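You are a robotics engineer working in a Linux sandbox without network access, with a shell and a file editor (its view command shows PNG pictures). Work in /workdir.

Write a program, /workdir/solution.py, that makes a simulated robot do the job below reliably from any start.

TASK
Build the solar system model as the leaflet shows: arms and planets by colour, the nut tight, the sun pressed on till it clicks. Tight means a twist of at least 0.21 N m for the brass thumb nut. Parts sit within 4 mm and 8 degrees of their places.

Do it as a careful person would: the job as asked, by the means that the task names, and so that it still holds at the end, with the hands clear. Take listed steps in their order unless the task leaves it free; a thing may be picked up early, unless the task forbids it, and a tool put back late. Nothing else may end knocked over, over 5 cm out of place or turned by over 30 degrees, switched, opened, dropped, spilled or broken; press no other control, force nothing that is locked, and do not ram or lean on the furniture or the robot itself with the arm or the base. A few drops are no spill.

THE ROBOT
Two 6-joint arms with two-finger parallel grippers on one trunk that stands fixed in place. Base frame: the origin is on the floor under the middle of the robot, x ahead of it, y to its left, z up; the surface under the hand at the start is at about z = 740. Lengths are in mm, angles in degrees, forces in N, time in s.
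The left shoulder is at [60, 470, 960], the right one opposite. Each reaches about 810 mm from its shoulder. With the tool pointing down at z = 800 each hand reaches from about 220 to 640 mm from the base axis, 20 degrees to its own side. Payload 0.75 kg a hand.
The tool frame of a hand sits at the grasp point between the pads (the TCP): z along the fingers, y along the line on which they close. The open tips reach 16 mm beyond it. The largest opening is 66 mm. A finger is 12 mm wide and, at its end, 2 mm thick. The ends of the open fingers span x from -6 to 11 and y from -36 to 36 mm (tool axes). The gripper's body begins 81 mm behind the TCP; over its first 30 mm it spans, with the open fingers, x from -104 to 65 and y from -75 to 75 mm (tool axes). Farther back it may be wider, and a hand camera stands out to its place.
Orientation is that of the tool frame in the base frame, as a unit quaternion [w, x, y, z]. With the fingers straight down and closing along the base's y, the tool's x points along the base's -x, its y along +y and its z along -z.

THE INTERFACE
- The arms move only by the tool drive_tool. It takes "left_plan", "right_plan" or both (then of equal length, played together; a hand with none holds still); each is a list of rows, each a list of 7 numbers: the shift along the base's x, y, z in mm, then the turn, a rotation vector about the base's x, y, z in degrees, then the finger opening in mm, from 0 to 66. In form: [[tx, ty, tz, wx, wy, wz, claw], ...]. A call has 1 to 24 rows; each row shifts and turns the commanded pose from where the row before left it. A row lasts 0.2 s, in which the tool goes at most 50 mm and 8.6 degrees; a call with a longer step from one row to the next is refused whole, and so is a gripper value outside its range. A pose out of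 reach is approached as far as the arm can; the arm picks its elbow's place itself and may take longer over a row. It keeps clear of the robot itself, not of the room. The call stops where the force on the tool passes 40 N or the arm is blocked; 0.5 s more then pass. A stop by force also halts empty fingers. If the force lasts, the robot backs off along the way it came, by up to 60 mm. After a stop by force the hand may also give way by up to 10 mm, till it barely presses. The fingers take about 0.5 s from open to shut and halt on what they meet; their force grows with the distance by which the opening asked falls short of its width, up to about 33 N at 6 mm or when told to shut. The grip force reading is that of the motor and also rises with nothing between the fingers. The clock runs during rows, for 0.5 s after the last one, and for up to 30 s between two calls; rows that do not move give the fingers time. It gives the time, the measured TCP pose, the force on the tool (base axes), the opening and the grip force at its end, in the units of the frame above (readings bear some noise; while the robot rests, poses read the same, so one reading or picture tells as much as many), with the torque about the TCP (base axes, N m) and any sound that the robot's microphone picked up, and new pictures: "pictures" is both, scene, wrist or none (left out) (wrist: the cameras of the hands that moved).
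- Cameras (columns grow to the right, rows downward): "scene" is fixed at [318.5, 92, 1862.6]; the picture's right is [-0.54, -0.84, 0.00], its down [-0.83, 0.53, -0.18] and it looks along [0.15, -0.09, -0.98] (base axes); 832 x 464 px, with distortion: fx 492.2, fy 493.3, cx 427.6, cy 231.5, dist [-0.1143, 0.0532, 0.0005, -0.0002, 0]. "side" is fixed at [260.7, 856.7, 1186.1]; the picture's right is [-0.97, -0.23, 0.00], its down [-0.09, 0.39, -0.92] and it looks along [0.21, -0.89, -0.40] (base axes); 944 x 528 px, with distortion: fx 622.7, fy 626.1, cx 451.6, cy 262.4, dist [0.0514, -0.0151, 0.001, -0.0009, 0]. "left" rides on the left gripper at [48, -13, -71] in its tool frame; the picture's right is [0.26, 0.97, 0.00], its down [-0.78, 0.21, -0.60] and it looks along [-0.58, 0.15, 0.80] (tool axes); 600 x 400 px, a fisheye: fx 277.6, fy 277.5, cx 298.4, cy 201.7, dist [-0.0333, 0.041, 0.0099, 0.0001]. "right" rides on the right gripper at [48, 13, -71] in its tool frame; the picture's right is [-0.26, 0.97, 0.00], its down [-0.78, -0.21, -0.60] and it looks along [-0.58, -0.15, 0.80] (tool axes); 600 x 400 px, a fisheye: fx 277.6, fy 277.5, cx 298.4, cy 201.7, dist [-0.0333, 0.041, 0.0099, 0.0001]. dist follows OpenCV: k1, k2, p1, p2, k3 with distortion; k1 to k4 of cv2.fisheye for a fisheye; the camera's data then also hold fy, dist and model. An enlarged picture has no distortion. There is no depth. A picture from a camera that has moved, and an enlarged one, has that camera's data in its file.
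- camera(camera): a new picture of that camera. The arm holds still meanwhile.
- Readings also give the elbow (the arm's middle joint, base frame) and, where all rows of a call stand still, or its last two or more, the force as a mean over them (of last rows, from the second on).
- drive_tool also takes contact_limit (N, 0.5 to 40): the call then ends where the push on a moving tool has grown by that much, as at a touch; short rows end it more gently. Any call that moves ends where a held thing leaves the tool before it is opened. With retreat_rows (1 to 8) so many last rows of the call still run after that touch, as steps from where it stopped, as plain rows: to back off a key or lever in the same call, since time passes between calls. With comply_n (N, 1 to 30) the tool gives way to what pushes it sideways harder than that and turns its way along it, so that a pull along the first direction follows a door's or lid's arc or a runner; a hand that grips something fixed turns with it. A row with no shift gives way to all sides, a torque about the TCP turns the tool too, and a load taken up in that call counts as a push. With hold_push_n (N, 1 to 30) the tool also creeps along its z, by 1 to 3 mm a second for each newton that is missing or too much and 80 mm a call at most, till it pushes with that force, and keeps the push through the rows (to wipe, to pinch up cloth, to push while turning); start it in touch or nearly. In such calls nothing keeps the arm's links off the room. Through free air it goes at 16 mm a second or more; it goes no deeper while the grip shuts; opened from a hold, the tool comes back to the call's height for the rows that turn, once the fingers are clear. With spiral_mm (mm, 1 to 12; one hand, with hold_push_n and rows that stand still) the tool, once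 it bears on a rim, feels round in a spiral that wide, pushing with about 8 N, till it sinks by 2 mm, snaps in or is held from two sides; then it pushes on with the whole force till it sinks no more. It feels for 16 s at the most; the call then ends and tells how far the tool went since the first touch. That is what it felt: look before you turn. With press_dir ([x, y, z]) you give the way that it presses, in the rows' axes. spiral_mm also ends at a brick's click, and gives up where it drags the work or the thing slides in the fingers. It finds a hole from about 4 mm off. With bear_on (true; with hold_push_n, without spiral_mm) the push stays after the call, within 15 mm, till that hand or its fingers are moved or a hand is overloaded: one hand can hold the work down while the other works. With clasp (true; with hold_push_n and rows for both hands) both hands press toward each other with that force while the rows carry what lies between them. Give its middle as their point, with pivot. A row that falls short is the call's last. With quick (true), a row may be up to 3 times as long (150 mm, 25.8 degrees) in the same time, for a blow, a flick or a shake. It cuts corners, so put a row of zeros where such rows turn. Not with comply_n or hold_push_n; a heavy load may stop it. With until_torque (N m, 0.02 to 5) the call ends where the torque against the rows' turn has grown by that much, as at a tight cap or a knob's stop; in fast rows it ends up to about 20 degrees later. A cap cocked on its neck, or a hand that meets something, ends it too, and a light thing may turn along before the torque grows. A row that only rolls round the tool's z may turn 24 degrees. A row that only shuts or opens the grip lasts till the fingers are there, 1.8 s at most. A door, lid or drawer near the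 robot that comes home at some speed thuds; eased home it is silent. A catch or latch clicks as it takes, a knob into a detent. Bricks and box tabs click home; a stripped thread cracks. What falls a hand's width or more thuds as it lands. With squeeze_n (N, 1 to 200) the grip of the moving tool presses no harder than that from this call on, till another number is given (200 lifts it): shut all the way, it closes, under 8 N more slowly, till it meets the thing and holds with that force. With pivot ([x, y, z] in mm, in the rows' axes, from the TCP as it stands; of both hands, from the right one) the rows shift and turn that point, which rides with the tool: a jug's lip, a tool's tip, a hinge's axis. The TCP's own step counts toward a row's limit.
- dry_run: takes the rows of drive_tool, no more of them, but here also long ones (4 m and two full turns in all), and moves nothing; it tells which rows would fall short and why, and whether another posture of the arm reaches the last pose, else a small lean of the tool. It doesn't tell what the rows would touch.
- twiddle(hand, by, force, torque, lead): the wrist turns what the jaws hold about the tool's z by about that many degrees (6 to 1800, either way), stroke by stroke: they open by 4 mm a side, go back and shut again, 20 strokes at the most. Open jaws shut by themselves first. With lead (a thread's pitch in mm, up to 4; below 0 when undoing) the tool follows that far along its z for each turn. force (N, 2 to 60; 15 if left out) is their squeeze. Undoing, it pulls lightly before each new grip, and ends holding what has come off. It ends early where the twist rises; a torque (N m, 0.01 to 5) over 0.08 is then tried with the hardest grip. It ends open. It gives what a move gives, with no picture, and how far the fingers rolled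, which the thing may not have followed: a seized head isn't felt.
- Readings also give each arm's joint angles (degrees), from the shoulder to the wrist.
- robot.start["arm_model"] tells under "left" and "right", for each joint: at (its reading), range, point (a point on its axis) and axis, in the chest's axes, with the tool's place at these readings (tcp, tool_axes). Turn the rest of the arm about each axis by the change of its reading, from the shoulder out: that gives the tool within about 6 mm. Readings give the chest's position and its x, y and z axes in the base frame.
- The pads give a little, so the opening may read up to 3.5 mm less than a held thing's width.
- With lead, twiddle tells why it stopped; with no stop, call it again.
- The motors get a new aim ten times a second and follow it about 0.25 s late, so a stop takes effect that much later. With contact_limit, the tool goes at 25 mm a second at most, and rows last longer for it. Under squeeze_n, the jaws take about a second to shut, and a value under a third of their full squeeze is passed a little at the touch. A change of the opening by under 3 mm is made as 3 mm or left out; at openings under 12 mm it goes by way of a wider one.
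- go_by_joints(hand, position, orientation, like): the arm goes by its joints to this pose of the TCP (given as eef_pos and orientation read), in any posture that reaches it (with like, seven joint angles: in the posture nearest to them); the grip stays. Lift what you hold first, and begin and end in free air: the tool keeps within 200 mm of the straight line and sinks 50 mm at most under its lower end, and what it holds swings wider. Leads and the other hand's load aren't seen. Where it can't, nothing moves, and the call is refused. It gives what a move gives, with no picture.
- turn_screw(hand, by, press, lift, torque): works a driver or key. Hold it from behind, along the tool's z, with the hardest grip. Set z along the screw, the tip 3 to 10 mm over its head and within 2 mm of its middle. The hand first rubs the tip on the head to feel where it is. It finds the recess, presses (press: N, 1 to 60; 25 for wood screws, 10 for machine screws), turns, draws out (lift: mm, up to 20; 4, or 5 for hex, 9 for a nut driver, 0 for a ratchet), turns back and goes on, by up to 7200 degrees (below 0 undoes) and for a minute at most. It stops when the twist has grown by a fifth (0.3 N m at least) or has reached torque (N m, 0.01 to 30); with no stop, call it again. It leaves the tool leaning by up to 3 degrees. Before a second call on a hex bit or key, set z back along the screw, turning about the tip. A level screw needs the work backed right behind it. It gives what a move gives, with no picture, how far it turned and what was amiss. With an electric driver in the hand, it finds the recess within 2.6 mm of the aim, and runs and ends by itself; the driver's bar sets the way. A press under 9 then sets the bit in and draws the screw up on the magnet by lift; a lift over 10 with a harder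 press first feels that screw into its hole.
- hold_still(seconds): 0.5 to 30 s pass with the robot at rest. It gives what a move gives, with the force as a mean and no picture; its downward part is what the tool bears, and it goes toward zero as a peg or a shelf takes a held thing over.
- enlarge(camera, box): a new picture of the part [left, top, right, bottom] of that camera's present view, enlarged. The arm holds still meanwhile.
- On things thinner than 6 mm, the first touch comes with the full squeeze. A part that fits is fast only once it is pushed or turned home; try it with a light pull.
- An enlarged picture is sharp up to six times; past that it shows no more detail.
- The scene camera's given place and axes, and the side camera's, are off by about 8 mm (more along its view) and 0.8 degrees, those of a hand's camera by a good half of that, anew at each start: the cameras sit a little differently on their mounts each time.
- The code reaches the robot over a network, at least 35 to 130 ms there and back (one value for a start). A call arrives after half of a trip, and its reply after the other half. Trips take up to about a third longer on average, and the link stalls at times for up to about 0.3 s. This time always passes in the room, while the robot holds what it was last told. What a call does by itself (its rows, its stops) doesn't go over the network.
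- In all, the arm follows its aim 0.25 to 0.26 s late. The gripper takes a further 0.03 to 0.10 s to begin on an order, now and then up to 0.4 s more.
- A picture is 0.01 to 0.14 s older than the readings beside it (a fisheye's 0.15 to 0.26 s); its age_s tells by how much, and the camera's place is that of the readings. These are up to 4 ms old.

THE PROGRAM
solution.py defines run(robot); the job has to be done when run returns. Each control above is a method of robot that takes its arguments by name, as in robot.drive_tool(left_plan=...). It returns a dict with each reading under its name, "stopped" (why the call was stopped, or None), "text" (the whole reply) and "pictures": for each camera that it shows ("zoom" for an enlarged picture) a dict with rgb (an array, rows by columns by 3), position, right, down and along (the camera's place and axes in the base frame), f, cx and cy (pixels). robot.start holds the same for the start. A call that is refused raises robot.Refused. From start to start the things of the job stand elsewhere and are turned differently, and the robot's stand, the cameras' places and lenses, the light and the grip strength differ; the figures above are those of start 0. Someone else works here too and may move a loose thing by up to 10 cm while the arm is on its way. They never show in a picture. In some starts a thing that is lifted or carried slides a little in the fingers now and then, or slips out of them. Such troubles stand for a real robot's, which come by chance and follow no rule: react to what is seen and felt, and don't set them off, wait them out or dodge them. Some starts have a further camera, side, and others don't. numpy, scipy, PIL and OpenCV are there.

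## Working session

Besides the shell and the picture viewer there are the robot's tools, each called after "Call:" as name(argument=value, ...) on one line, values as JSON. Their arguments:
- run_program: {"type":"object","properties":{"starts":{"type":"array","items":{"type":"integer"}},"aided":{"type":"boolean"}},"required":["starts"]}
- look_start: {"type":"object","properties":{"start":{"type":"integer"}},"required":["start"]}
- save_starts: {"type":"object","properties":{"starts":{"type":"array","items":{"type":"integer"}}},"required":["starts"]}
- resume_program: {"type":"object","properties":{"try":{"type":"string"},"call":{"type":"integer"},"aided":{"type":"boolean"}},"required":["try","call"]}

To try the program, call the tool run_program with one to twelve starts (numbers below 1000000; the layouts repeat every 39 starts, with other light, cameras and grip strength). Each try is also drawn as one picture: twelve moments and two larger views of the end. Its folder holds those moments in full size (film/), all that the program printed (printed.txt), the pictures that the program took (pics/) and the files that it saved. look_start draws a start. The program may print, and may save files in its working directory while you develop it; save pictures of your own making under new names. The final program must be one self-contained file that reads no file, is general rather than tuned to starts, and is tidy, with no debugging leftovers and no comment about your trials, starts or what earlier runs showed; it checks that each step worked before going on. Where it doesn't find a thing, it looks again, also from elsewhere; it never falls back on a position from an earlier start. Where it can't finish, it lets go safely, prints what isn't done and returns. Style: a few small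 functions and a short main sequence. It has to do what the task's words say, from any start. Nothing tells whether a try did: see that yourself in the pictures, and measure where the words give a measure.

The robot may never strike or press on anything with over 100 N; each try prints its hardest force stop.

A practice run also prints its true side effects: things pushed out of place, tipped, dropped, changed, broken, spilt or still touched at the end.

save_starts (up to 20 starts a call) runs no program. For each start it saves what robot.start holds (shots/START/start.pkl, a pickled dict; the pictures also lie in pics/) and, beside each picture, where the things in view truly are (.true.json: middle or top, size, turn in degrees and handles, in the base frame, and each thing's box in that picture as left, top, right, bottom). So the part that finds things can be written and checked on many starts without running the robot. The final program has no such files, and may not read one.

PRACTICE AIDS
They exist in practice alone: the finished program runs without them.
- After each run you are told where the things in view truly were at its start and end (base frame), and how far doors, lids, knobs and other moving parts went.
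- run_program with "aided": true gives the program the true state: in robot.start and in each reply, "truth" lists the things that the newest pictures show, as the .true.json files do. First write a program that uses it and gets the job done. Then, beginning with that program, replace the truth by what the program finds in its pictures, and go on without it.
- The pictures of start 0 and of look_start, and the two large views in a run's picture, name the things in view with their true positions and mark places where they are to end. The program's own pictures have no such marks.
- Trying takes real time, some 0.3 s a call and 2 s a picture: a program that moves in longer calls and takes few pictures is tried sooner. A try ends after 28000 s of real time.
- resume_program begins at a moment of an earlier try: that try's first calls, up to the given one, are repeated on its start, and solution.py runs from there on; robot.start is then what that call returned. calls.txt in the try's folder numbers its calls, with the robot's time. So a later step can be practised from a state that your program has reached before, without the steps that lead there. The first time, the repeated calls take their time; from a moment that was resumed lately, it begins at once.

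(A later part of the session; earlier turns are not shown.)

```bash
cd /workdir && cat src/a_math.py src/b_colour.py src/b_vision.py src/c_fit.py
```

```text
import copy
from collections import namedtuple

import cv2
import numpy as np
from scipy.linalg import block_diag
from scipy.ndimage import gaussian_filter
from scipy.spatial import ConvexHull
from scipy.spatial.distance import cdist
from scipy.spatial.transform import Rotation

# ---------------------------------------------------------------- geometry
X, Y, Z = np.eye(3)


def unit(v):
    v = np.asarray(v, float)
    return v / np.maximum(np.linalg.norm(v, axis=-1, keepdims=True), 1e-9)


def norm(v):
    return float(np.linalg.norm(v))


def rot(v):
    """Rotation matrix of a rotation vector in degrees."""
    return cv2.Rodrigues(np.radians(np.asarray(v, float)))[0]


def rotvec(R):
    return Rotation.from_matrix(R[:3, :3]).as_rotvec(degrees=True)


def pose(p=(0, 0, 0), R=np.eye(3)):
    T = np.eye(4)
    T[:3, :3], T[:3, 3] = R, p
    return T


def poses(p, R):
    """Many poses at once."""
    T = np.tile(np.eye(4), (len(R), 1, 1))
    T[:, :3, :3], T[:, :3, 3] = R, p
    return T


def turn(v):
    return pose(R=rot(v))


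def inv(T):
    return pose(-T[:3, :3].T @ T[:3, 3], T[:3, :3].T)


def at(T, points):
    return np.asarray(points, float) @ T[:3, :3].T + T[:3, 3]


def axes(z, x):
    """Right-handed frame with this z axis and its x axis as near to x as can be."""
    z = unit(z)
    y = unit(np.cross(z, x))
    return np.stack(np.broadcast_arrays(np.cross(y, z), y, z), -1)


def heading(degrees):
    return np.array([np.cos(np.radians(degrees)), np.sin(np.radians(degrees)), 0.])


def bearing(v):
    return float(np.degrees(np.arctan2(v[1], v[0])))


def angle(a, b):
    return np.degrees(np.arccos(np.clip((unit(a) * unit(b)).sum(-1), -1, 1)))


def wrap(degrees):
    return (degrees + 180.) % 360. - 180.


def nudge(T, d):
    """T shifted by d[:3] and turned about its own origin by d[3:], both in the outer frame's axes."""
    return pose(T[:3, 3] + d[:3], rot(d[3:6]) @ T[:3, :3])


def gap_between(A, B):
    """The nudge that takes pose A to pose B."""
    return np.r_[B[:3, 3] - A[:3, 3], rotvec(B[:3, :3] @ A[:3, :3].T)]


# ---------------------------------------------------------------- kinematics
SIDE = {'left': -1, 'right': 1}
UPPER, FORE, HAND, ELBOW_SET = 305.9, 300., 199.6, 11.31
Q_LOW = np.array([-120, -95, 22, -165, 10, -171.])
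Q_HIGH = np.array([120, 68, 150, 165, 122, 171.])


def shoulder(hand):
    return np.array([60., -470. * SIDE[hand], 960.])


def links(hand, q, flaws=[np.eye(4)] * 6):
    """The frames of the six joints and of the tool; flaws shift and turn each joint out of its place."""
    s, T, frames = SIDE[hand], pose(shoulder(hand)), []
    turns = (s * q[0] * Z, (q[1] + ELBOW_SET) * Y, (q[2] - ELBOW_SET) * Y, s * q[3] * Z, q[4] * Y, s * q[5] * Z)
    for flaw, turned, length in zip(flaws, turns, (0, UPPER, FORE, 0, 0, HAND)):
        frames.append(T @ flaw @ turn(turned))
        T = frames[-1] @ pose(length * Z)
    return frames + [T]


def forward(hand, q):
    return links(hand, q)[-1]


def inverse(hand, T):
    """Joint angles for tool poses, with the elbow up and the wrist not flipped; the arm is stretched for those out of reach."""
    s = SIDE[hand]
    x, y, z = np.moveaxis(T[..., :3, 3] - HAND * T[..., :3, 2] - shoulder(hand), -1, 0)
    c = np.clip((x * x + y * y + z * z - UPPER ** 2 - FORE ** 2) / (2 * UPPER * FORE), -1, 1)
    swing, bend = np.arctan2(y, x), np.arccos(c)
    lift = np.arctan2(np.hypot(x, y), z) - np.arctan2(FORE * np.sin(bend), UPPER + FORE * c)
    back = Rotation.from_euler('zy', -np.stack([swing, lift + bend], -1).reshape(-1, 2)).as_matrix()
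    M = back.reshape(T[..., :3, :3].shape) @ T[..., :3, :3]
    q = [s * swing, lift, bend, s * np.arctan2(M[..., 1, 2], M[..., 0, 2]), np.arccos(np.clip(M[..., 2, 2], -1, 1)),
         s * np.arctan2(M[..., 2, 1], -M[..., 2, 0])]
    return np.degrees(np.stack(q, -1)) + [0, -ELBOW_SET, ELBOW_SET, 0, 0, 0]


def strain(q):
    """How awkward postures are: the nearer a joint is to its limit the more, and infinitely so beyond it."""
    room = np.minimum(q - Q_LOW, Q_HIGH - q)
    return np.where(room.min(-1) > 0, 2 * np.exp(-np.abs(room) / 9).sum(-1), np.inf)


# ---------------------------------------------------------------- colours
# Each paint: its colour in good light, how much it may gleam, and how common it is in a picture.
PAINTS = {
    'table': ((196, 183, 160), .02, 8), 'wood': ((216, 180, 122), .02, 8), 'black': ((34, 33, 33), .02, 2),
    'floor': ((150, 75, 48), .03, 1), 'navy': ((34, 44, 92), .06, 1), 'brass': ((160, 118, 22), .03, 1),
    'brown': ((140, 82, 46), .02, 1), 'sun': ((236, 168, 20), .03, 1), 'grey': ((120, 120, 126), .15, 1),
    'white': ((222, 218, 216), .08, 1), 'blue': ((32, 82, 172), .15, 1), 'red': ((190, 34, 40), .15, 1),
    'orange': ((226, 114, 46), .15, 1), 'yellow': ((212, 180, 48), .15, 1), 'teal': ((36, 160, 154), .15, 1),
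    'purple': ((112, 60, 170), .15, 1), 'hole': ((44, 34, 20), .0, .2), 'stone': ((134, 131, 128), .1, .3),
    'rust': ((178, 54, 38), .1, .5), 'amber': ((208, 126, 50), .05, .5), 'gold': ((200, 164, 44), .08, .5)}
PAINT = {name: i for i, name in enumerate([*PAINTS, 'unknown'])}
UNKNOWN = PAINT['unknown']
PALE = [PAINT[name] for name in ('grey', 'white', 'stone')]
BINS = np.array([72, 72, 14])
RANDOM = np.random.default_rng(0)


def tint(rgb):
    """Red and blue against green, and the brightness, all as logarithms."""
    logs = np.log(rgb + 6.)
    return np.stack([logs[..., 0] - logs[..., 1], logs[..., 2] - logs[..., 1], logs.max(-1)], -1)


def colour_cell(rgb):
    t = tint(rgb)
    place = np.concatenate([.5 + np.arcsinh(t[..., :2] / .3) / 6, (t[..., 2:] - 2.8) / 2.8], -1)
    return np.clip(place * BINS, 0, BINS - 1).astype(np.int32) @ np.array([BINS[1] * BINS[2], BINS[2], 1], np.int32)


def paint_beliefs(n=100000):
    """For each paint and each cell of the colour space: the belief that a pixel shows that paint, where it is looked for."""
    odds = []
    for colour, gleam, _ in PAINTS.values():
        shade = np.exp(RANDOM.triangular(-2.6, -.1, .7, (n, 1)))
        white = shade * RANDOM.exponential(1, (n, 1)) * RANDOM.choice([.006, gleam, 4 * gleam], (n, 1), p=[.67, .25, .08])
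        light = shade * (np.array(colour) / 255 * RANDOM.normal(1, .022, (n, 3))) ** 2.2 + white
        rgb = np.clip(255 * light ** (1 / 2.2) + RANDOM.normal(0, 1.5, (n, 3)), 0, 255)
        counts = np.bincount(colour_cell(rgb), minlength=BINS.prod()).reshape(BINS) / n
        odds.append((.9 * gaussian_filter(counts, .6) + .1 * gaussian_filter(counts, (2.5, 2.5, 1))).ravel())
    odds, weight = np.array(odds), np.array([[paint[2]] for paint in PAINTS.values()])
    beliefs = 6 * odds / ((odds * weight).sum(0) + (6 - weight) * odds + 1e-5)
    return np.vstack([beliefs, 0 * beliefs[0]]).astype(np.float32)


BELIEF = paint_beliefs()


def white_balance(rgb, cast):
    """The colour cast of a picture, told from the table in it; the cast given is kept where little of the table shows."""
    t = tint(rgb[::4, ::4].reshape(-1, 3))
    t = t[(t[:, 2] > 4.5) & (t[:, 2] < 5.5), :2] - tint(np.array(PAINTS['table'][0]))[:2]
    found = cast
    for width in (.06, .04, .03):
        near = np.exp(-.5 * ((t - found) ** 2).sum(1) / width ** 2)
        found = (near @ t + 300 * cast) / (near.sum() + 300)
    return found


# ---------------------------------------------------------------- pictures
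class View:
    """A picture with its lens and the pose T of its camera (x right, y down, z along the view)."""

    def __init__(self, picture, cast=np.zeros(2)):
        self.rgb = cv2.GaussianBlur(picture['rgb'].astype(np.float32), (0, 0), .9)
        self.cast = white_balance(self.rgb, cast)
        self.cells = colour_cell(self.rgb * np.exp(-np.insert(self.cast, 1, 0)).astype(np.float32))
        self.size = np.array(self.rgb.shape[1::-1])
        self.f = np.array([picture['f'], picture.get('fy', picture['f'])])
        self.c = np.array([picture['cx'], picture['cy']])
        self.lens, self.k = picture.get('model'), picture.get('dist')
        self.T = self.told = pose(picture['position'], axes(picture['along'], picture['right']))
        self.hiders, self.slack = [], .7

    def shifted(self, pixels):
        view = copy.copy(self)
        view.c = self.c + pixels
        return view

    def behind(self, solids):
        view = copy.copy(self)
        view.hiders = self.hiders + solids
        return view

    def pixels(self, points):
        p = at(inv(self.T), points)
        xy = p[..., :2] / np.maximum(p[..., 2:], 1.)
        r = np.maximum(np.linalg.norm(xy, axis=-1, keepdims=True), 1e-9)
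        return xy * self._bend(r) / r * self.f + self.c

    def rays(self, pixels):
        xy = (np.asarray(pixels, float) - self.c) / self.f
        r = np.maximum(np.linalg.norm(xy, axis=-1, keepdims=True), 1e-9)
        table = np.tan(np.linspace(0, 1.45, 400))
        xy = xy / r * (np.interp(r, self._bend(table), table) if self.lens else r)
        return unit(np.concatenate([xy, np.ones_like(r)], -1)) @ self.T[:3, :3].T

    def _bend(self, r):
        if self.lens == 'fisheye':
            t = np.arctan(r)
            return t * (1 + sum(k * t ** (2 * i + 2) for i, k in enumerate(self.k)))
        if self.lens:
            s = np.minimum(r, 1.2) ** 2
            return r * (1 + self.k[0] * s + self.k[1] * s * s)
        return r

    def on_level(self, pixels, z):
        d = self.rays(pixels)
        return self.T[:3, 3] + d * (z - self.T[2, 3]) / np.minimum(d[..., 2:], -1e-3)

    def cell(self, pixels):
        u, v = np.moveaxis(np.clip(pixels + .5, 0, self.size - 1).astype(int), -1, 0)
        return self.cells[v, u]

    def inside(self, pixels, margin=2):
        return ((pixels > margin) & (pixels < self.size - 1 - margin)).all(-1)


def sample(image, pixels):
    """Values of an image at an array of sub-pixel places."""
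    flat = pixels.reshape(-1, 2).astype(np.float32)
    padded = np.pad(flat, ((0, 1024 - len(flat) % 1024), (0, 0))).reshape(-1, 1024, 2)
    out = cv2.remap(image, padded, None, cv2.INTER_LINEAR, borderMode=cv2.BORDER_REPLICATE)
    return out.reshape(-1, *image.shape[2:])[:len(flat)].reshape(pixels.shape[:-1] + image.shape[2:])


# ---------------------------------------------------------------- solids
class Solid:
    """A box, an upright cylinder or a ball, with its half sizes, in the frame T of a part."""

    def __init__(self, kind, T, half, colour):
        self.kind, self.T, self.half, self.colour = kind, T, np.array(half, float), colour

    def moved(self, T):
        solid = copy.copy(self)
        solid.T = T @ self.T
        return solid

    def hit(self, eye, rays):
        """Distance to the first hit of each ray (inf for a miss), and the surface normal there."""
        o, d, h = at(inv(self.T), eye), rays @ self.T[:3, :3], self.half
        d = np.where(np.abs(d) < 1e-9, 1e-9, d)
        near, far = np.minimum((-h - o) / d, (h - o) / d), np.maximum((-h - o) / d, (h - o) / d)
        curved = {'box': 0, 'rod': 2, 'ball': 3}[self.kind]
        if curved:
            a, b = (d[:, :curved] ** 2).sum(1), d[:, :curved] @ o[:curved]
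            square = b * b - a * (o[:curved] @ o[:curved] - h[0] ** 2)
            root = np.sqrt(np.maximum(square, 0))
            near[:, :curved] = np.where(square > 0, (-b - root) / a, 1e9)[:, None]
            far[:, :curved] = ((-b + root) / a)[:, None]
        t, face = near.max(1), near.argmax(1)
        normal = -np.sign(d) * np.eye(3)[face]
        if curved:
            radial = (o + d * t[:, None]) * (np.arange(3) < curved) / h[0]
            normal = np.where((face < curved)[:, None], radial, normal)
        return np.where((t < far.min(1)) & (t > 0), t, np.inf), normal @ self.T[:3, :3].T

    def distance(self, points):
        p = np.abs(at(inv(self.T), points))
        if self.kind == 'ball':
            return np.linalg.norm(p, axis=-1) - self.half[0]
        if self.kind == 'rod':
            p = np.stack([np.hypot(p[..., 0], p[..., 1]), p[..., 2]], -1)
        out = p - self.half[-p.shape[-1]:]
        return np.linalg.norm(np.maximum(out, 0), axis=-1) + np.minimum(out.max(-1), 0)

    def edges(self, eye, step):
        """Points and tangents, about a step apart, on all lines that may show as edges from the eye."""
        o, h = at(inv(self.T), eye), self.half
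        lines, circles = [], []
        if self.kind == 'box':
            for i in range(3):
                a, b, c = np.roll(np.diag(h), -i, 0)
                lines += [(s * b + t * c, a) for s in (-1, 1) for t in (-1, 1) if h[i] > .2 and (h[2] > .2 or i == 2 or (s, t)[1 - i] > 0)]
        elif self.kind == 'rod':
            circles = [(s * h[2] * Z, h[0], np.eye(3)) for s in ((-1, 1) if h[2] > .2 else (1,))]
            if h[2] > .2 and norm(o[:2]) > 1.1 * h[0]:
                spread = np.degrees(np.arccos(h[0] / norm(o[:2])))
                lines = [(h[0] * heading(bearing(o) + s * spread), h[2] * Z) for s in (-1, 1)]
        elif norm(o) > h[0]:
            k = (h[0] / norm(o)) ** 2
            circles = [(o * k, h[0] * np.sqrt(1 - k), axes(o, [.3, .5, .8]))]
        P, D = [np.zeros((0, 3))], [np.zeros((0, 3))]
        for middle, reach in lines:
            n = int(np.clip(2 * norm(reach) / step, 2, 40))
            P.append(middle + ((np.arange(n) + 1.) / (n + 1) * 2 - 1)[:, None] * reach)
            D.append(np.tile(unit(reach), (n, 1)))
        for middle, radius, R in circles:
            t = np.linspace(0, 2 * np.pi, int(np.clip(6.3 * radius / step, 10, 90)), endpoint=False)[:, None]
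            P.append(middle + radius * (np.cos(t) * R[:, 0] + np.sin(t) * R[:, 1]))
            D.append(np.cos(t) * R[:, 1] - np.sin(t) * R[:, 0])
        return at(self.T, np.vstack(P)), np.vstack(D) @ self.T[:3, :3].T


class Hull(Solid):
    """The convex hull of some corners."""

    def __init__(self, corners, colour):
        middle = corners.mean(0)
        super().__init__('hull', pose(middle), np.abs(corners - middle).max(0), colour)
        planes = np.unique(ConvexHull(corners - middle).equations.round(4), axis=0)
        self.normals, self.offsets = planes[:, :3], planes[:, 3]

    def hit(self, eye, rays):
        slope = rays @ self.T[:3, :3] @ self.normals.T + 1e-12
        t = -(self.normals @ at(inv(self.T), eye) + self.offsets) / slope
        near, far = np.where(slope < 0, t, -np.inf), np.where(slope > 0, t, np.inf).min(1)
        t = near.max(1)
        return np.where((t < far) & (t > 0), t, np.inf), self.normals[near.argmax(1)] @ self.T[:3, :3].T

    def distance(self, points):
        return (at(inv(self.T), points) @ self.normals.T + self.offsets).max(-1)


class Room:
    """Solids to keep clear of."""

    def __init__(self, solids):
        self.solids = [s for s in solids if s.half[2] > .2]
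        self.middles = np.array([s.T[:3, 3] for s in self.solids])
        self.bounds = np.array([norm(s.half) for s in self.solids])

    def clearance(self, points, radii, far):
        """The least distance between the solids and balls about the points; told up to far."""
        near = cdist(self.middles, points) - radii - self.bounds[:, None] < far
        return min([far] + [(self.solids[i].distance(points[near[i]]) - radii[near[i]]).min() for i in np.flatnonzero(near.any(1))])


def box(low, high, colour, T=np.eye(4)):
    low, high = np.array(low, float), np.array(high, float)
    return Solid('box', T @ pose((low + high) / 2), (high - low) / 2, colour)


def rod(radius, z0, z1, colour, x=0., y=0.):
    return Solid('rod', pose([x, y, (z0 + z1) / 2]), [radius, radius, (z1 - z0) / 2], colour)


def ball(radius, z, colour):
    return Solid('ball', pose([0, 0, z]), [radius] * 3, colour)


def placed(solids, T):
    return [s.moved(T) for s in solids]


def cast(solids, eye, rays):
    """Which solid each ray meets first (-1 for none), how far off, and the normal there."""
    offsets = np.array([s.T[:3, 3] for s in solids]) - eye
    wide = (offsets ** 2).sum(1) - (offsets @ rays.T).max(1, initial=0) ** 2 > [s.half @ s.half for s in solids]
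    hits = [(np.full(len(rays), np.inf), rays) if missed else s.hit(eye, rays) for s, missed in zip(solids, wide)]
    t = np.array([h[0] for h in hits])
    first, rows = t.argmin(0), np.arange(len(rays))
    depth = t[first, rows]
    return np.where(np.isfinite(depth), first, -1), depth, np.array([h[1] for h in hits])[first, rows]


def paints_seen(solids, first, normals):
    """The paints that rays meet. Grey and white take the colour of the light from the table where they do not face up."""
    paints = np.array([PAINT[s.colour] for s in solids] + [UNKNOWN])[first]
    return np.where(np.isin(paints, PALE) & (normals[:, 2] < .45), UNKNOWN, paints)


def outline(view, solids, T, hiders=(), spacing=7.):
    """The edges of a part at pose T that show in a view: points in the part's frame, their pixels,
    normals in the picture, and the colours on the near and the far side of each normal."""
    eye, world = view.T[:3, 3], placed(solids, T)
    found = [s.edges(eye, spacing * norm(s.T[:3, 3] - eye) / view.f[0]) for s in world]
    P, D = (np.vstack([f[i] for f in found]) for i in (0, 1))
    owner = np.repeat(np.arange(len(world)), [len(f[0]) for f in found])
    uv = view.pixels(P)
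    along = view.pixels(P + .1 * D) - uv
    keep = view.inside(uv, 4) & ((P - eye) @ view.T[:3, 2] > 20)
    keep &= np.linalg.norm(along, axis=1) > .025 * view.f[0] / np.linalg.norm(P - eye, axis=1)
    P, uv, owner, n = P[keep], uv[keep], owner[keep], unit(along[keep]) @ [[0, 1], [-1, 0]]
    world = world + list(hiders) + view.hiders
    reach = np.linalg.norm(P - eye, axis=1)
    (i, di, ni), (j, dj, nj) = (cast(world, eye, view.rays(uv + s * .6 * n)) for s in (-1, 1))
    di, dj = np.minimum(di, 1e5), np.minimum(dj, 1e5)
    slack = 1.5 + 4 * reach / view.f[0]
    own = ((i == owner) | (j == owner)) & (np.minimum(di, dj) > reach - slack - 2)
    a, b = paints_seen(world, i, ni), paints_seen(world, j, nj)
    colours = np.array([s.colour for s in world] + [''])
    differ = (colours[i] != colours[j]) | ((ni * nj).sum(1) < .7) | (np.abs(di - dj) > 2 * slack + 2)
    keep = own & differ
    return at(inv(T), P[keep]), uv[keep], n[keep], a[keep], b[keep]


# ---------------------------------------------------------------- fitting a part to its edges
def edge_score(near, far, a, b):
    """How well the colour cells on the two sides of a place speak for an edge between the paints a and b."""
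    a, b = a[:, None], b[:, None]
    contrast = np.maximum(BELIEF[a, near] - BELIEF[a, far], BELIEF[b, far] - BELIEF[b, near])
    crease = np.where(a == UNKNOWN, .6, np.minimum(BELIEF[a, near], BELIEF[a, far]))
    return np.clip(.15 + np.where(a == b, .75 * crease, 1.5 * contrast), .1, 1)


def scan(view, uv, n, a, b, reach):
    """Along each normal, the offsets and strengths of the three likeliest places of its edge."""
    s = np.arange(-reach - 3, reach + 4.)
    line = uv[:, None] + s[:, None] * n[:, None]
    side = (n @ [[0, 1], [-1, 0]])[:, None]
    c = sum(sample(view.rgb, line + k * side) for k in (-1.5, 0, 1.5)) / 3
    step = np.linalg.norm(c[:, 2:] - c[:, :-2], axis=2)
    before, here, after = step[:, 1:-3], step[:, 2:-2], step[:, 3:-1]
    offset = s[3:-3] + np.clip((before - after) / np.minimum(2 * (before - 2 * here + after), -1e-6), -.5, .5)
    strength = here ** 2 / (here ** 2 + (5 + .05 * c[:, 3:-3].mean(2)) ** 2) * ((here >= before) & (here > after))
    cells = view.cell(line)
    strength = strength * edge_score(cells[:, :-6], cells[:, 6:], a, b) * view.inside(line[:, 3:-3])
    best = np.argsort(-strength, axis=1)[:, :3]
    return np.take_along_axis(offset, best, 1), np.take_along_axis(strength, best, 1)


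def slide(view, solids, T, hiders, reach):
    """T shifted across the line of sight to where the outline matches best, within reach (mm)."""
    P, uv, n, a, b = outline(view, solids, T, hiders, 12.)
    if len(P) < 8:
        return T, 0.
    middle = at(T, P.mean(0))
    distance = norm(middle - view.T[:3, 3])
    radius = reach * view.f[0] / distance
    step = max(2., radius / 16)
    g = np.arange(-int(radius / step), int(radius / step) + 1) * step
    shifts = np.array([(u, v) for u in g for v in g if np.hypot(u, v) <= radius])
    image = cv2.GaussianBlur(view.rgb, (0, 0), step / 2)
    places = uv[:, None] + shifts
    near, far = (sample(image, places + s * step * n[:, None]) for s in (-1, 1))
    d = np.linalg.norm(far - near, axis=2)
    score = d / (d + 10 + .1 * (near + far).mean(2)) * edge_score(*(view.cell(places + s * step * n[:, None]) for s in (-1, 1)), a, b) * view.inside(places)
    score = score.mean(0) * (1 - .15 * (shifts ** 2).sum(1) / radius ** 2)
    ray = view.rays(view.pixels(middle) + shifts[score.argmax()])
    return pose(T[:3, 3] + view.T[:3, 3] + distance * ray - middle, T[:3, :3]), float(score.max())


def matches(view, solids, T, hiders, reach):
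    """A part's edges near pose T in a view: the offsets and strengths of the picture's edges beside them,
    and how each moves with a nudge of the pose and with a shift of the picture."""
    P, uv, n, a, b = outline(view, solids, T, hiders)
    moves = [((view.pixels(at(nudge(T, d), P)) - uv) * n).sum(1) / .01 for d in .01 * np.eye(6)]
    return (*scan(view, uv, n, a, b, reach), np.column_stack(moves), n)


def fit(views, solids, T, prior, hiders=(), reaches=(10, 7, 4, 3), about=None):
    """The pose near T that lays a part's outline on the edges in the views, each of which may be off by its slack.
    prior is the covariance of the pose about T. Returns the pose, its covariance, the share of the outline found,
    and the views as shifted."""
    about, size = T if about is None else about, 6 + 2 * len(views)
    slack = [view.slack * view.f[0] / norm(view.T[:3, 3] - T[:3, 3]) for view in views]
    stiffness = np.linalg.inv(block_diag(prior, np.diag(np.repeat(slack, 2) ** 2)))
    shift = np.zeros((len(views), 2))
    for reach in reaches:
        seen = [matches(view.shifted(s), solids, T, hiders, reach) for view, s in zip(views, shift)]
        offset, strength, moves = (np.vstack([m[i] for m in seen]) for i in range(3))
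        J, step = np.hstack([moves, block_diag(*[m[3] for m in seen])]), np.zeros(size)
        pull = stiffness @ np.r_[gap_between(T, about), -shift.ravel()]
        for sigma in np.maximum(reach / np.array([1.5, 2, 2, 3, 3, 4, 4]), 1):
            w = strength * np.exp(-.5 * ((offset - (J @ step)[:, None]) / sigma) ** 2)
            w /= (w.sum(1, keepdims=True) + .12) * (sigma ** 2 + 5)
            H = stiffness + (J.T * w.sum(1)) @ J
            step = np.linalg.solve(H, pull + J.T @ (w * offset).sum(1))
        T, shift = nudge(T, step), shift + step[6:].reshape(-1, 2)
    found = (strength * np.exp(-.5 * ((offset - (J @ step)[:, None]) / 1.5) ** 2)).max(1)
    return T, np.linalg.inv(H)[:6, :6], found.sum() / (len(found) + 3), [v.shifted(s) for v, s in zip(views, shift)]


def spread(mm, degrees):
    return np.diag(np.r_[np.broadcast_to(mm, 3), np.broadcast_to(degrees, 3)] ** 2.)
```

```bash
cd /workdir && cat src/d_find.py src/e_parts.py
```

```text
# ---------------------------------------------------------------- finding a part anywhere in a picture
Match = namedtuple('Match', 'T score plain', defaults=[True])  # a pose, how well it fits, and whether a ball's stem shows plainly
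WAYS = unit([(np.sqrt(1 - z * z) * np.cos(2.4 * i), np.sqrt(1 - z * z) * np.sin(2.4 * i), z) for i, z in enumerate(np.linspace(-1, 1, 2500))])


def cloud(solids, low, high, n):
    """n random points whose distance from the surface of the solids lies between low (inside) and high (outside)."""
    points = np.vstack([at(s.T, RANDOM.uniform(-1, 1, (int(40 * n * s.half.max() ** .5), 3)) * (s.half + max(high, 0)))
                        for s in solids])
    depth = np.min([s.distance(points) for s in solids], 0)
    return RANDOM.permutation(points[(depth > low) & (depth < high)])[:n]


def glance(views, part, guesses):
    """A quick score for each of many poses: the part's paints inside it, none around it, and resting on the table."""
    points = np.einsum('nij,kj->nki', guesses[:, :3, :3], np.vstack([part.core, part.halo])) + guesses[:, None, :3, 3]
    paints = np.r_[part.core_paints, [PAINT[part.colour]] * len(part.halo)]
    weights = np.r_[np.full(len(part.core), 1 / len(part.core)), np.full(len(part.halo), -.5 / len(part.halo))]
    score = 0.
    for view in views:
        uv = view.pixels(points)
        score = score + (BELIEF[paints, view.cell(uv)] * view.inside(uv)) @ weights / len(views)
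    lowest = points[:, :len(part.core), 2].min(1) - TABLE
    return score - .01 * np.maximum(-lowest - 2, 0) - .001 * np.maximum(lowest - 14, 0)


def spots(view, part, where, count):
    """Places on the table's level under each patch of the part's colour that is of a likely size."""
    count, label, stats, middles = cv2.connectedComponentsWithStats((BELIEF[PAINT[part.colour]][view.cells] > .5).view(np.uint8))
    places = view.on_level(middles, TABLE + 20)
    area = stats[:, 4] * (np.linalg.norm(places - view.T[:3, 3], axis=1) / view.f[0]) ** 2 / part.area
    likely = np.abs(np.log(area + 1e-9)) + 9 * ~where(places)
    return [RANDOM.choice(np.argwhere(label == i)[:, ::-1], 600) for i in np.argsort(likely)[:count] if i and likely[i] < 2.3]


def seeds(view, part, pixels):
    """Random resting poses of the part that each cover one of the pixels: on the table or a board, or less often higher up."""
    n = len(pixels)
    R = Rotation.from_rotvec(RANDOM.uniform(0, 2 * np.pi, (n, 1)) * Z).as_matrix() @ RANDOM.choice(part.rests, n)
    core = np.einsum('nij,kj->nki', R, part.core[part.core_paints == PAINT[part.colour]])
    point = core[np.arange(n), RANDOM.integers(0, core.shape[1], n)]
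    height = TABLE + RANDOM.uniform(1, RANDOM.choice([13, 13, 28, 55], n)) + point[:, 2] - core[..., 2].min(1)
    return poses(view.on_level(pixels, height[:, None]) - point, R)


def distinct(part, guesses, scores, count, apart=15):
    """The best-scoring poses that differ from one another."""
    marks = np.einsum('nij,kj->nki', guesses[:, :3, :3], part.marks) + guesses[:, None, :3, 3]
    chosen, scores = [], scores.copy()
    while len(chosen) < count and scores.max() > -1:
        chosen.append(scores.argmax())
        scores[np.linalg.norm(marks - marks[chosen[-1]], axis=2).max(1) < apart] = -1
    return guesses[chosen]


def climb(views, part, guesses):
    """Each pose improved by random steps of falling size; returns the poses and their scores."""
    n, tries = len(guesses), 30
    for size in (1, 1, .7, .7, .5, .5, .35, .25):
        step = RANDOM.normal(0, size, (n, tries, 6)) * (RANDOM.random((n, tries, 6)) < .5) * (np.arange(tries) > 0)[:, None]
        turns = Rotation.from_rotvec((step[..., 3:] * part.wobble).reshape(-1, 3), degrees=True).as_matrix()
        trial = np.repeat(guesses @ pose(part.middle), tries, 0)
        trial[:, :3, 3] += 4 * step[..., :3].reshape(-1, 3)
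        trial[:, :3, :3] = trial[:, :3, :3] @ turns
        trial = trial @ pose(-part.middle)
        scores = glance(views, part, trial).reshape(n, tries)
        guesses = trial.reshape(n, tries, 4, 4)[np.arange(n), scores.argmax(1)]
    return guesses, scores.max(1)


def overlap(views, part, T, hiders=()):
    """How well the part's paints in the views cover its drawing at pose T and no more, from 0 to 1."""
    both, either = 0., 1e-6
    for view in views:
        uv = view.pixels(at(T, part.halo))
        low, high = uv.min(0), uv.max(0)
        low, high = low - .15 * (high - low).max(), high + .15 * (high - low).max()
        grid = np.stack(np.meshgrid(*np.linspace(low, high, 60).T), -1).reshape(-1, 2)
        grid = grid[view.inside(grid)]
        if len(grid):
            world = placed(part.solids, T) + list(hiders) + view.hiders
            first, _, normals = cast(world, view.T[:3, 3], view.rays(grid))
            paints, cells = paints_seen(world, first, normals), view.cell(grid)
            own = (first < len(part.solids)) & (paints != UNKNOWN)
            both += BELIEF[paints[own], cells[own]].sum()
            either += own.sum() + (BELIEF[PAINT[part.colour], cells[first < 0]] ** 2).sum()
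    return both / either


def about_middle(part, T, mm, degrees):
    """Covariance of a pose that may be off by so much at the part's middle, and turned about it."""
    J = np.eye(6)
    J[:3, 3:] = np.radians(np.cross(np.eye(3), T[:3, :3] @ part.middle))
    return J @ spread(mm, degrees) @ J.T


def reaches(views, T, mm):
    """How many pixels far to look for edges in each round of a fit that may begin so many mm off."""
    first = np.clip(max(mm * v.f[0] / norm(v.T[:3, 3] - T[:3, 3]) for v in views), 4, 24)
    return np.geomspace(first, 3, 3 + int(first / 6)).round()


def refine(views, part, T, prior, hiders=(), reach=2.):
    """The part's outline fitted to the views from within reach (mm)."""
    T, _, share, views = fit(views, part.solids, T, prior, hiders, reaches(views, T, reach))
    return Match(T, share * overlap(views, part, T, hiders))


def edge_field(view, blur):
    """A view's edges as vectors at twice the angle of their normals, each as long as the edge is plain."""
    across, down = (cv2.Sobel(np.log(view.rgb + 25), -1, i, 1 - i) for i in (1, 0))
    xx, xy, yy = (across * across).sum(2), (across * down).sum(2), (down * down).sum(2)
    return cv2.GaussianBlur(np.dstack([xx - yy, 2 * xy]) / (xx + yy + .025)[..., None], (0, 0), blur)


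def stem_signs(view, part, centre, ways, hiders):
    """For each way in which a ball's stem may point, how well a view shows it there: edges along its sides and round its end,
    its colour where it stands out from the ball, and its dark bore."""
    radius, stem, eye = part.solids[0].half[0], part.solids[1].half[0], view.T[:3, 3]
    ends, scale = centre - part.foot[2] * ways, view.f[0] / norm(centre - eye)
    side, open_end = unit(np.cross(ways, eye - ends)), (ways * unit(eye - ends)).sum(1) > .3
    t = np.radians(np.arange(0, 360, 30))[:, None, None]
    out = np.cos(t) * np.cross(side, ways) + np.sin(t) * side
    axis = np.array([ends - back * ways for back in (1.5, 4.5, 7.5, 10.5)])

    def seen(points):
        rays, far = unit(points - eye), np.linalg.norm(points - eye, axis=-1)
        depth = cast([part.solids[0].moved(pose(centre)), *hiders, *view.hiders], eye, rays.reshape(-1, 3))[1]
        uv = view.pixels(points)
        return uv, (depth.reshape(far.shape) > far - 1.5) & view.inside(uv), np.linalg.norm(np.cross(rays, centre - eye), axis=-1) - radius

    points = np.vstack([ends + stem * out, axis + stem * side, axis - stem * side])
    uv, shows, off_ball = seen(points)
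    d = (view.pixels(points + np.vstack([np.cross(ways, out), [ways] * 8])) - uv) / scale
    field = sample(edge_field(view, .55 * scale), uv)
    edges = (field[..., 0] * (d[..., 1] ** 2 - d[..., 0] ** 2) - 2 * field[..., 1] * d[..., 0] * d[..., 1]) - .05
    signs = (edges * shows * (np.abs(off_ball) > 1.2)).sum(0)
    uv, shows, off_ball = seen(np.vstack([axis + stem / 2 * side, axis - stem / 2 * side]))
    colour = (1.5 * np.sqrt(BELIEF[PAINT[part.colour], view.cell(uv)]) - 1) * (.3 if PAINT[part.colour] in PALE else 1)
    signs += (colour * shows * (off_ball > 1)).sum(0)
    uv, shows, _ = seen(np.vstack([[ends], ends + .75 * stem * out[::3]]))
    light = np.log(sample(view.rgb, uv).sum(-1) + 30)
    return signs + 6 * np.clip(light[1:].min(0) - light[0] - .15, -.5, .5) * (open_end & shows.all(0))


def aim_stem(views, part, match, hiders, expected=None):
    """A ball's match, turned so that its stem points the way that the views show; the pose expected gets the benefit of a doubt."""
    if not part.stemmed:
        return match
    T = match.T
    shifted = fit(views, part.solids, T, spread(.01, .01), hiders, (3,))[3]
    signs = sum(stem_signs(view, part, T[:3, 3], WAYS, hiders) for view in shifted)
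    odds = signs - 2 * np.maximum(TABLE - T[2, 3] + part.foot[2] * WAYS[:, 2], 0)
    if expected is not None:
        odds += 4 * np.exp(-(angle(WAYS, -expected[:3, 2]) / 18) ** 2)
    best = odds.argmax()
    lead = min(signs[best], odds[best] - odds[angle(WAYS, WAYS[best]) > 25].max())
    off = angle(WAYS[best], -T[:3, 2])
    note('stem', part.name, signs[best], lead, off)
    if off > 5:
        T = nudge(T, np.r_[0, 0, 0, off * unit(np.cross(WAYS[best], T[:3, 2]))])
        match = refine(views, part, T, about_middle(part, T, 1, 4), hiders, 1.)
    return match._replace(plain=lead > 2)


def variants(views, part, T, hiders):
    """The likeliest poses that leave the part's main solid where it is, told by its lesser solids."""
    guesses = T @ pose(part.middle) @ part.spins @ pose(-part.middle)
    lesser = part.solids[0].distance(part.core) > 1
    points = (np.einsum('nij,kj->nki', guesses[:, :3, :3], part.core[lesser]) + guesses[:, None, :3, 3]).reshape(-1, 3)
    paints, scores = np.tile(part.core_paints[lesser], len(guesses)), -.3 * np.maximum(TABLE - 3 - points[:, 2], 0)
    for view in views:
        eye, uv = view.T[:3, 3], view.pixels(points)
        first, depth, _ = cast(placed(part.solids[:1], T) + list(hiders) + view.hiders, eye, unit(points - eye))
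        shows = (depth > np.linalg.norm(points - eye, axis=1)) & ((first != 0) | (paints != PAINT[part.colour]))
        scores += (BELIEF[paints, view.cell(uv)] - .35) * shows * view.inside(uv)
    scores = scores.reshape(len(guesses), -1).sum(1) / (20 * len(views)) + .03 * guesses[:, 2, 2]
    return distinct(part, guesses, np.maximum(scores, -.99), 3)


def best_fits(views, part, guesses, hiders, count=2):
    """The best pose of the part near each of so many of the likeliest guesses, with its score; the best comes first."""
    guesses, scores = climb(views, part, distinct(part, guesses, glance(views, part, guesses), 5 * count, 25))
    found = []
    for T in distinct(part, guesses, scores, count, 25):
        T = fit(views, part.solids[:1], T, about_middle(part, T, 4, 12), hiders, reaches(views, T, 3.))[0]
        found.append(max((refine(views, part, T, about_middle(part, T, 3, 15), hiders) for T in variants(views, part, T, hiders)),
                         key=lambda match: match.score))
    return sorted(found, key=lambda match: -match.score)


def find(views, part, where, hiders=(), count=2):
    """The likeliest poses of a part in the views among the places allowed."""
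    guesses = [seeds(view, part, pixels) for view in views for pixels in spots(view, part, where, count + 3)]
    return best_fits(views, part, np.vstack(guesses), hiders, count) if guesses else []


def track(views, part, T, prior, hiders=()):
    """The pose of a part that is thought to be at T, but may have slid or turned by much more than the prior says."""
    near = refine(views, part, T, prior, hiders, 3.)
    guesses = np.array([nudge(T, step) for step in RANDOM.multivariate_normal(np.zeros(6), 25 * prior, 800)])
    far = best_fits(views, part, guesses, hiders)[0]
    return far if far.score > 1.2 * near.score + .02 else near


# ---------------------------------------------------------------- the parts
TABLE = 740.
HUB_TOP, POST_TOP, SOCKET_RING, BAR, PEG, PIN, BOSS, NUT = 40., 108., 31., 10., 15., 14., 22., 14.
PROUD = {'nut': 7.5, 'sun': 4.}  # how far over their seats these parts stay until they are screwed or pressed down
PLANETS = {  # colour of the arm and of the ball, length of the arm, radius of the ball; in their order round the base
    'mercury': ('grey', 'stone', 53, 9), 'venus': ('white', 'white', 66, 12), 'earth': ('blue', 'blue', 79, 12.5),
    'mars': ('red', 'rust', 92, 10.5), 'jupiter': ('orange', 'amber', 107, 23), 'saturn': ('yellow', 'gold', 123, 19),
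    'uranus': ('teal', 'teal', 139, 16), 'neptune': ('purple', 'purple', 155, 15.5)}

# Where a part can be gripped: between two of its points, so wide, closing along the axes marked, with the fingers leaning
# so freely from its upright, and with that point so far along the fingers (from the deepest hold to the slightest).
Handle = namedtuple('Handle', 'start end width closing lean depths cost')


class Part:
    """A part's shape, the ways in which it may rest and be gripped, its seat in the model and where it is now.
    It goes down on to its seat by its stroke. Its crown is the level and the gap at which fingertips can press on it."""

    def __init__(self, name, kind, solids, handles=(), rests=((0, 0, 0),), on=None, seat=np.eye(4), stroke=0., crown=None):
        self.name, self.kind, self.solids, self.colour = name, kind, solids, solids[0].colour
        self.handles, self.rests, self.on, self.seat = handles, np.array([rot(r) for r in rests]), on, seat
        self.stroke, self.crown, self.proud, self.stemmed = stroke, crown, PROUD.get(kind, 0.), kind in ('ball', 'sun')
        self.carrier, self.local, self.grasp, self.grasps, self.misses = None, None, None, [], []
        self.foot = min(s.T[2, 3] - s.half[2] for s in solids) * Z
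        painted = [s for s in solids if s.colour != 'unknown']
        cores = [cloud([s], -2.5, -min(.8, s.half[2] / 2), 50 if s is solids[0] else 12) for s in painted]
        for hole in solids[-1:] * (kind in ('ring', 'nut')):
            cores[0] = cores[0][np.hypot(*cores[0][:, :2].T) > hole.half[0] + 1]
        self.core = np.vstack(cores)
        self.core_paints = np.repeat([PAINT[s.colour] for s in painted], [len(c) for c in cores])
        self.halo, self.skin = cloud(solids, 3, 6, 60), cloud(solids, -.5, 0, 240)
        self.middle, half = solids[0].T[:3, 3], solids[0].half
        self.size = np.linalg.norm(self.skin - self.middle, axis=1).max()
        self.area = 3.5 * half[0] * half[1]
        self.marks = self.middle + np.diag([half[0] * (kind in ('arm', 'base')), 0, 30])
        self.spins = spins(kind)
        self.wobble = np.minimum(250 / np.array([max(half[1:]), max(half[::2]), max(half[:2])]), 15)

    @property
    def T(self):
        return self.carrier.T @ self.local if self.carrier else self.local

    @property
    def centre(self):
        return at(self.T, self.middle)

    @property
    def goal(self):
        return self.on.T @ self.seat

    @property
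    def seated(self):
        return self.carrier is self.on

    def turned(self, A, B):
        """By how many degrees two poses of the part differ, in the ways that show."""
        return norm(rotvec(inv(A) @ B)) if self.kind == 'arm' else angle(A[:3, 2], B[:3, 2])

    def offset(self, goal):
        """How far the part's foot is from where it is at the goal."""
        return at(self.T, self.foot) - at(goal, self.foot)

    def rise(self, goal):
        """How high the part stands over its goal; infinitely high if it is not in line with it."""
        offset = self.offset(goal)
        return offset[2] if norm(offset[:2]) < 5.5 and offset[2] > -5 and self.turned(self.T, goal) < 20 else np.inf

    def put(self, T, carrier=None):
        """Notes the part's pose, and the hand or the part that it moves with."""
        self.carrier, self.local = carrier, inv(carrier.T) @ T if carrier else T


def spins(kind):
    """Turns about a part's middle that leave its main solid as it is."""
    if kind == 'arm':
        return np.array([turn(flip * Z) @ turn(roll * X) for flip in (0, 180) for roll in range(0, 360, 15)])
    if kind in ('ball', 'sun'):
        return np.array([turn(tilt * heading(way)) for tilt in range(0, 180, 12)
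                         for way in np.arange(0, 360, 12 / np.sin(np.radians(tilt + .1)))])
    return np.array([turn(way * Z) for way in (range(0, 360, 5) if kind == 'base' else [0])])


def make_base():
    solids = [rod(79.2, 0, 18, 'navy'), rod(46, 18, HUB_TOP, 'wood'), rod(3.8, HUB_TOP, POST_TOP - 1.5, 'unknown')]
    for i, (colour, *_) in enumerate(PLANETS.values()):
        solids += placed([box([-5.28, -5.28, HUB_TOP], [5.28, 5.28, HUB_TOP + .05], 'hole', pose(SOCKET_RING * X)),
                          rod(10.07, 18, 18.05, colour, 61.45)], turn(45 * i * Z))
    return Part('base', 'base', solids, [Handle(64 * Z, 72 * Z, 8, X + Y, .4, (6, 10), 0)])


def make_arm(name, colour, length, base, index):
    solids = [box([-5.8, -5.85, 0], [length - 6.2, 5.85, 9.8], colour), box([-5, -5, -15], [5, 5, 0], colour),
              rod(2.75, 9.8, 23.5, 'brass', length - 12)]
    near, far = np.array([2, 0, BAR / 2]), np.array([length - 14, 0, BAR / 2])
    handles = [Handle(near, near + 22 * X, 12, Y, .4, (10.5, 14), 0), Handle(near, far, 12, Y, .6, (10.5, 14), .2),
               Handle(near, far, BAR, Z, 1, (10.5, 14), .2), Handle(-9 * Z, -11 * Z, 10, X, 9, (10.5, 14), 1)]
    return Part(name + ' arm', 'arm', solids, handles, [(0, 0, 0), (0, 5, 0), (90, 0, 0), (-90, 0, 0)],
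                base, turn(45 * index * Z) @ pose([SOCKET_RING, 0, HUB_TOP]), PEG, (BAR, 2))


def make_ball(name, kind, colour, radius, stem, length, on, foot, stroke, more=()):
    reach = radius + length
    lying = np.degrees(np.arccos(radius / np.hypot(reach, stem)) + np.arctan2(stem, reach))
    solids = [ball(radius - .4, 0, colour), rod(stem, -reach, -.8 * radius, colour), *more]
    handles = [Handle(0 * Z, 0 * Z, 2 * radius, X + Y + .1 * Z, .6, (5, 9), 0)] * 3
    handles += [Handle((4 - reach) * Z, (8 - reach) * Z, 2 * stem, X + Y, 9, (9, 13), .5)]
    return Part(name, kind, solids, handles, [(0, 0, 0), (0, 0, 0), (lying, 0, 0), (lying, 0, 0), (115, 0, 0), (160, 0, 0)],
                on, pose(foot + reach * Z), stroke, (.9 * radius, .85 * radius))


def make_parts():
    base = make_base()
    parts = [base]
    for i, (name, (colour, paint, length, radius)) in enumerate(PLANETS.items()):
        arm = make_arm(name, colour, length, base, i)
        ledge = [rod(21.5, -5, -2, paint)] * (name == 'saturn')
        parts += [arm, make_ball(name, 'ball', paint, radius, 6.1, 15.4, arm, [length - 12, 0, BAR], PIN, ledge)]
    clamp = HUB_TOP + BAR
    parts += [make_ball('sun', 'sun', 'sun', 28, 7.7, 12.4, base, (POST_TOP - 16) * Z, 16),
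              Part('clamp disc', 'disc', [rod(39.5, 0, 3.5, 'navy'), rod(11, 3.5, BOSS, 'navy'), rod(4.3, BOSS, BOSS + .05, 'unknown')],
                   [Handle(13 * Z, 15 * Z, 22, X + Y, .3, (8, 11), 0)], on=base, seat=pose(clamp * Z), stroke=POST_TOP - clamp, crown=(3.5, 40)),
              Part('nut', 'nut', [rod(14.7, 4, NUT, 'brass'), rod(8.7, 0, 4, 'brass'), rod(4.1, NUT, NUT + .05, 'unknown')],
                   [Handle(9 * Z, 9 * Z, 29.4, X + Y, 0, (9, 10), 0)], on=base, seat=pose((clamp + BOSS) * Z), stroke=POST_TOP - clamp - BOSS),
              Part('ring', 'ring', [rod(29, 0, 4, 'brown'), rod(19.5, 4, 4.05, 'unknown')],
                   [Handle(2 * Z, 2 * Z, 58, X + Y, .15, (12, 14), 0)], seat=pose(-2 * Z), stroke=16, crown=(4, 46))]
    parts = {part.name: part for part in parts}
    parts['ring'].on = parts['saturn']
    return parts
```

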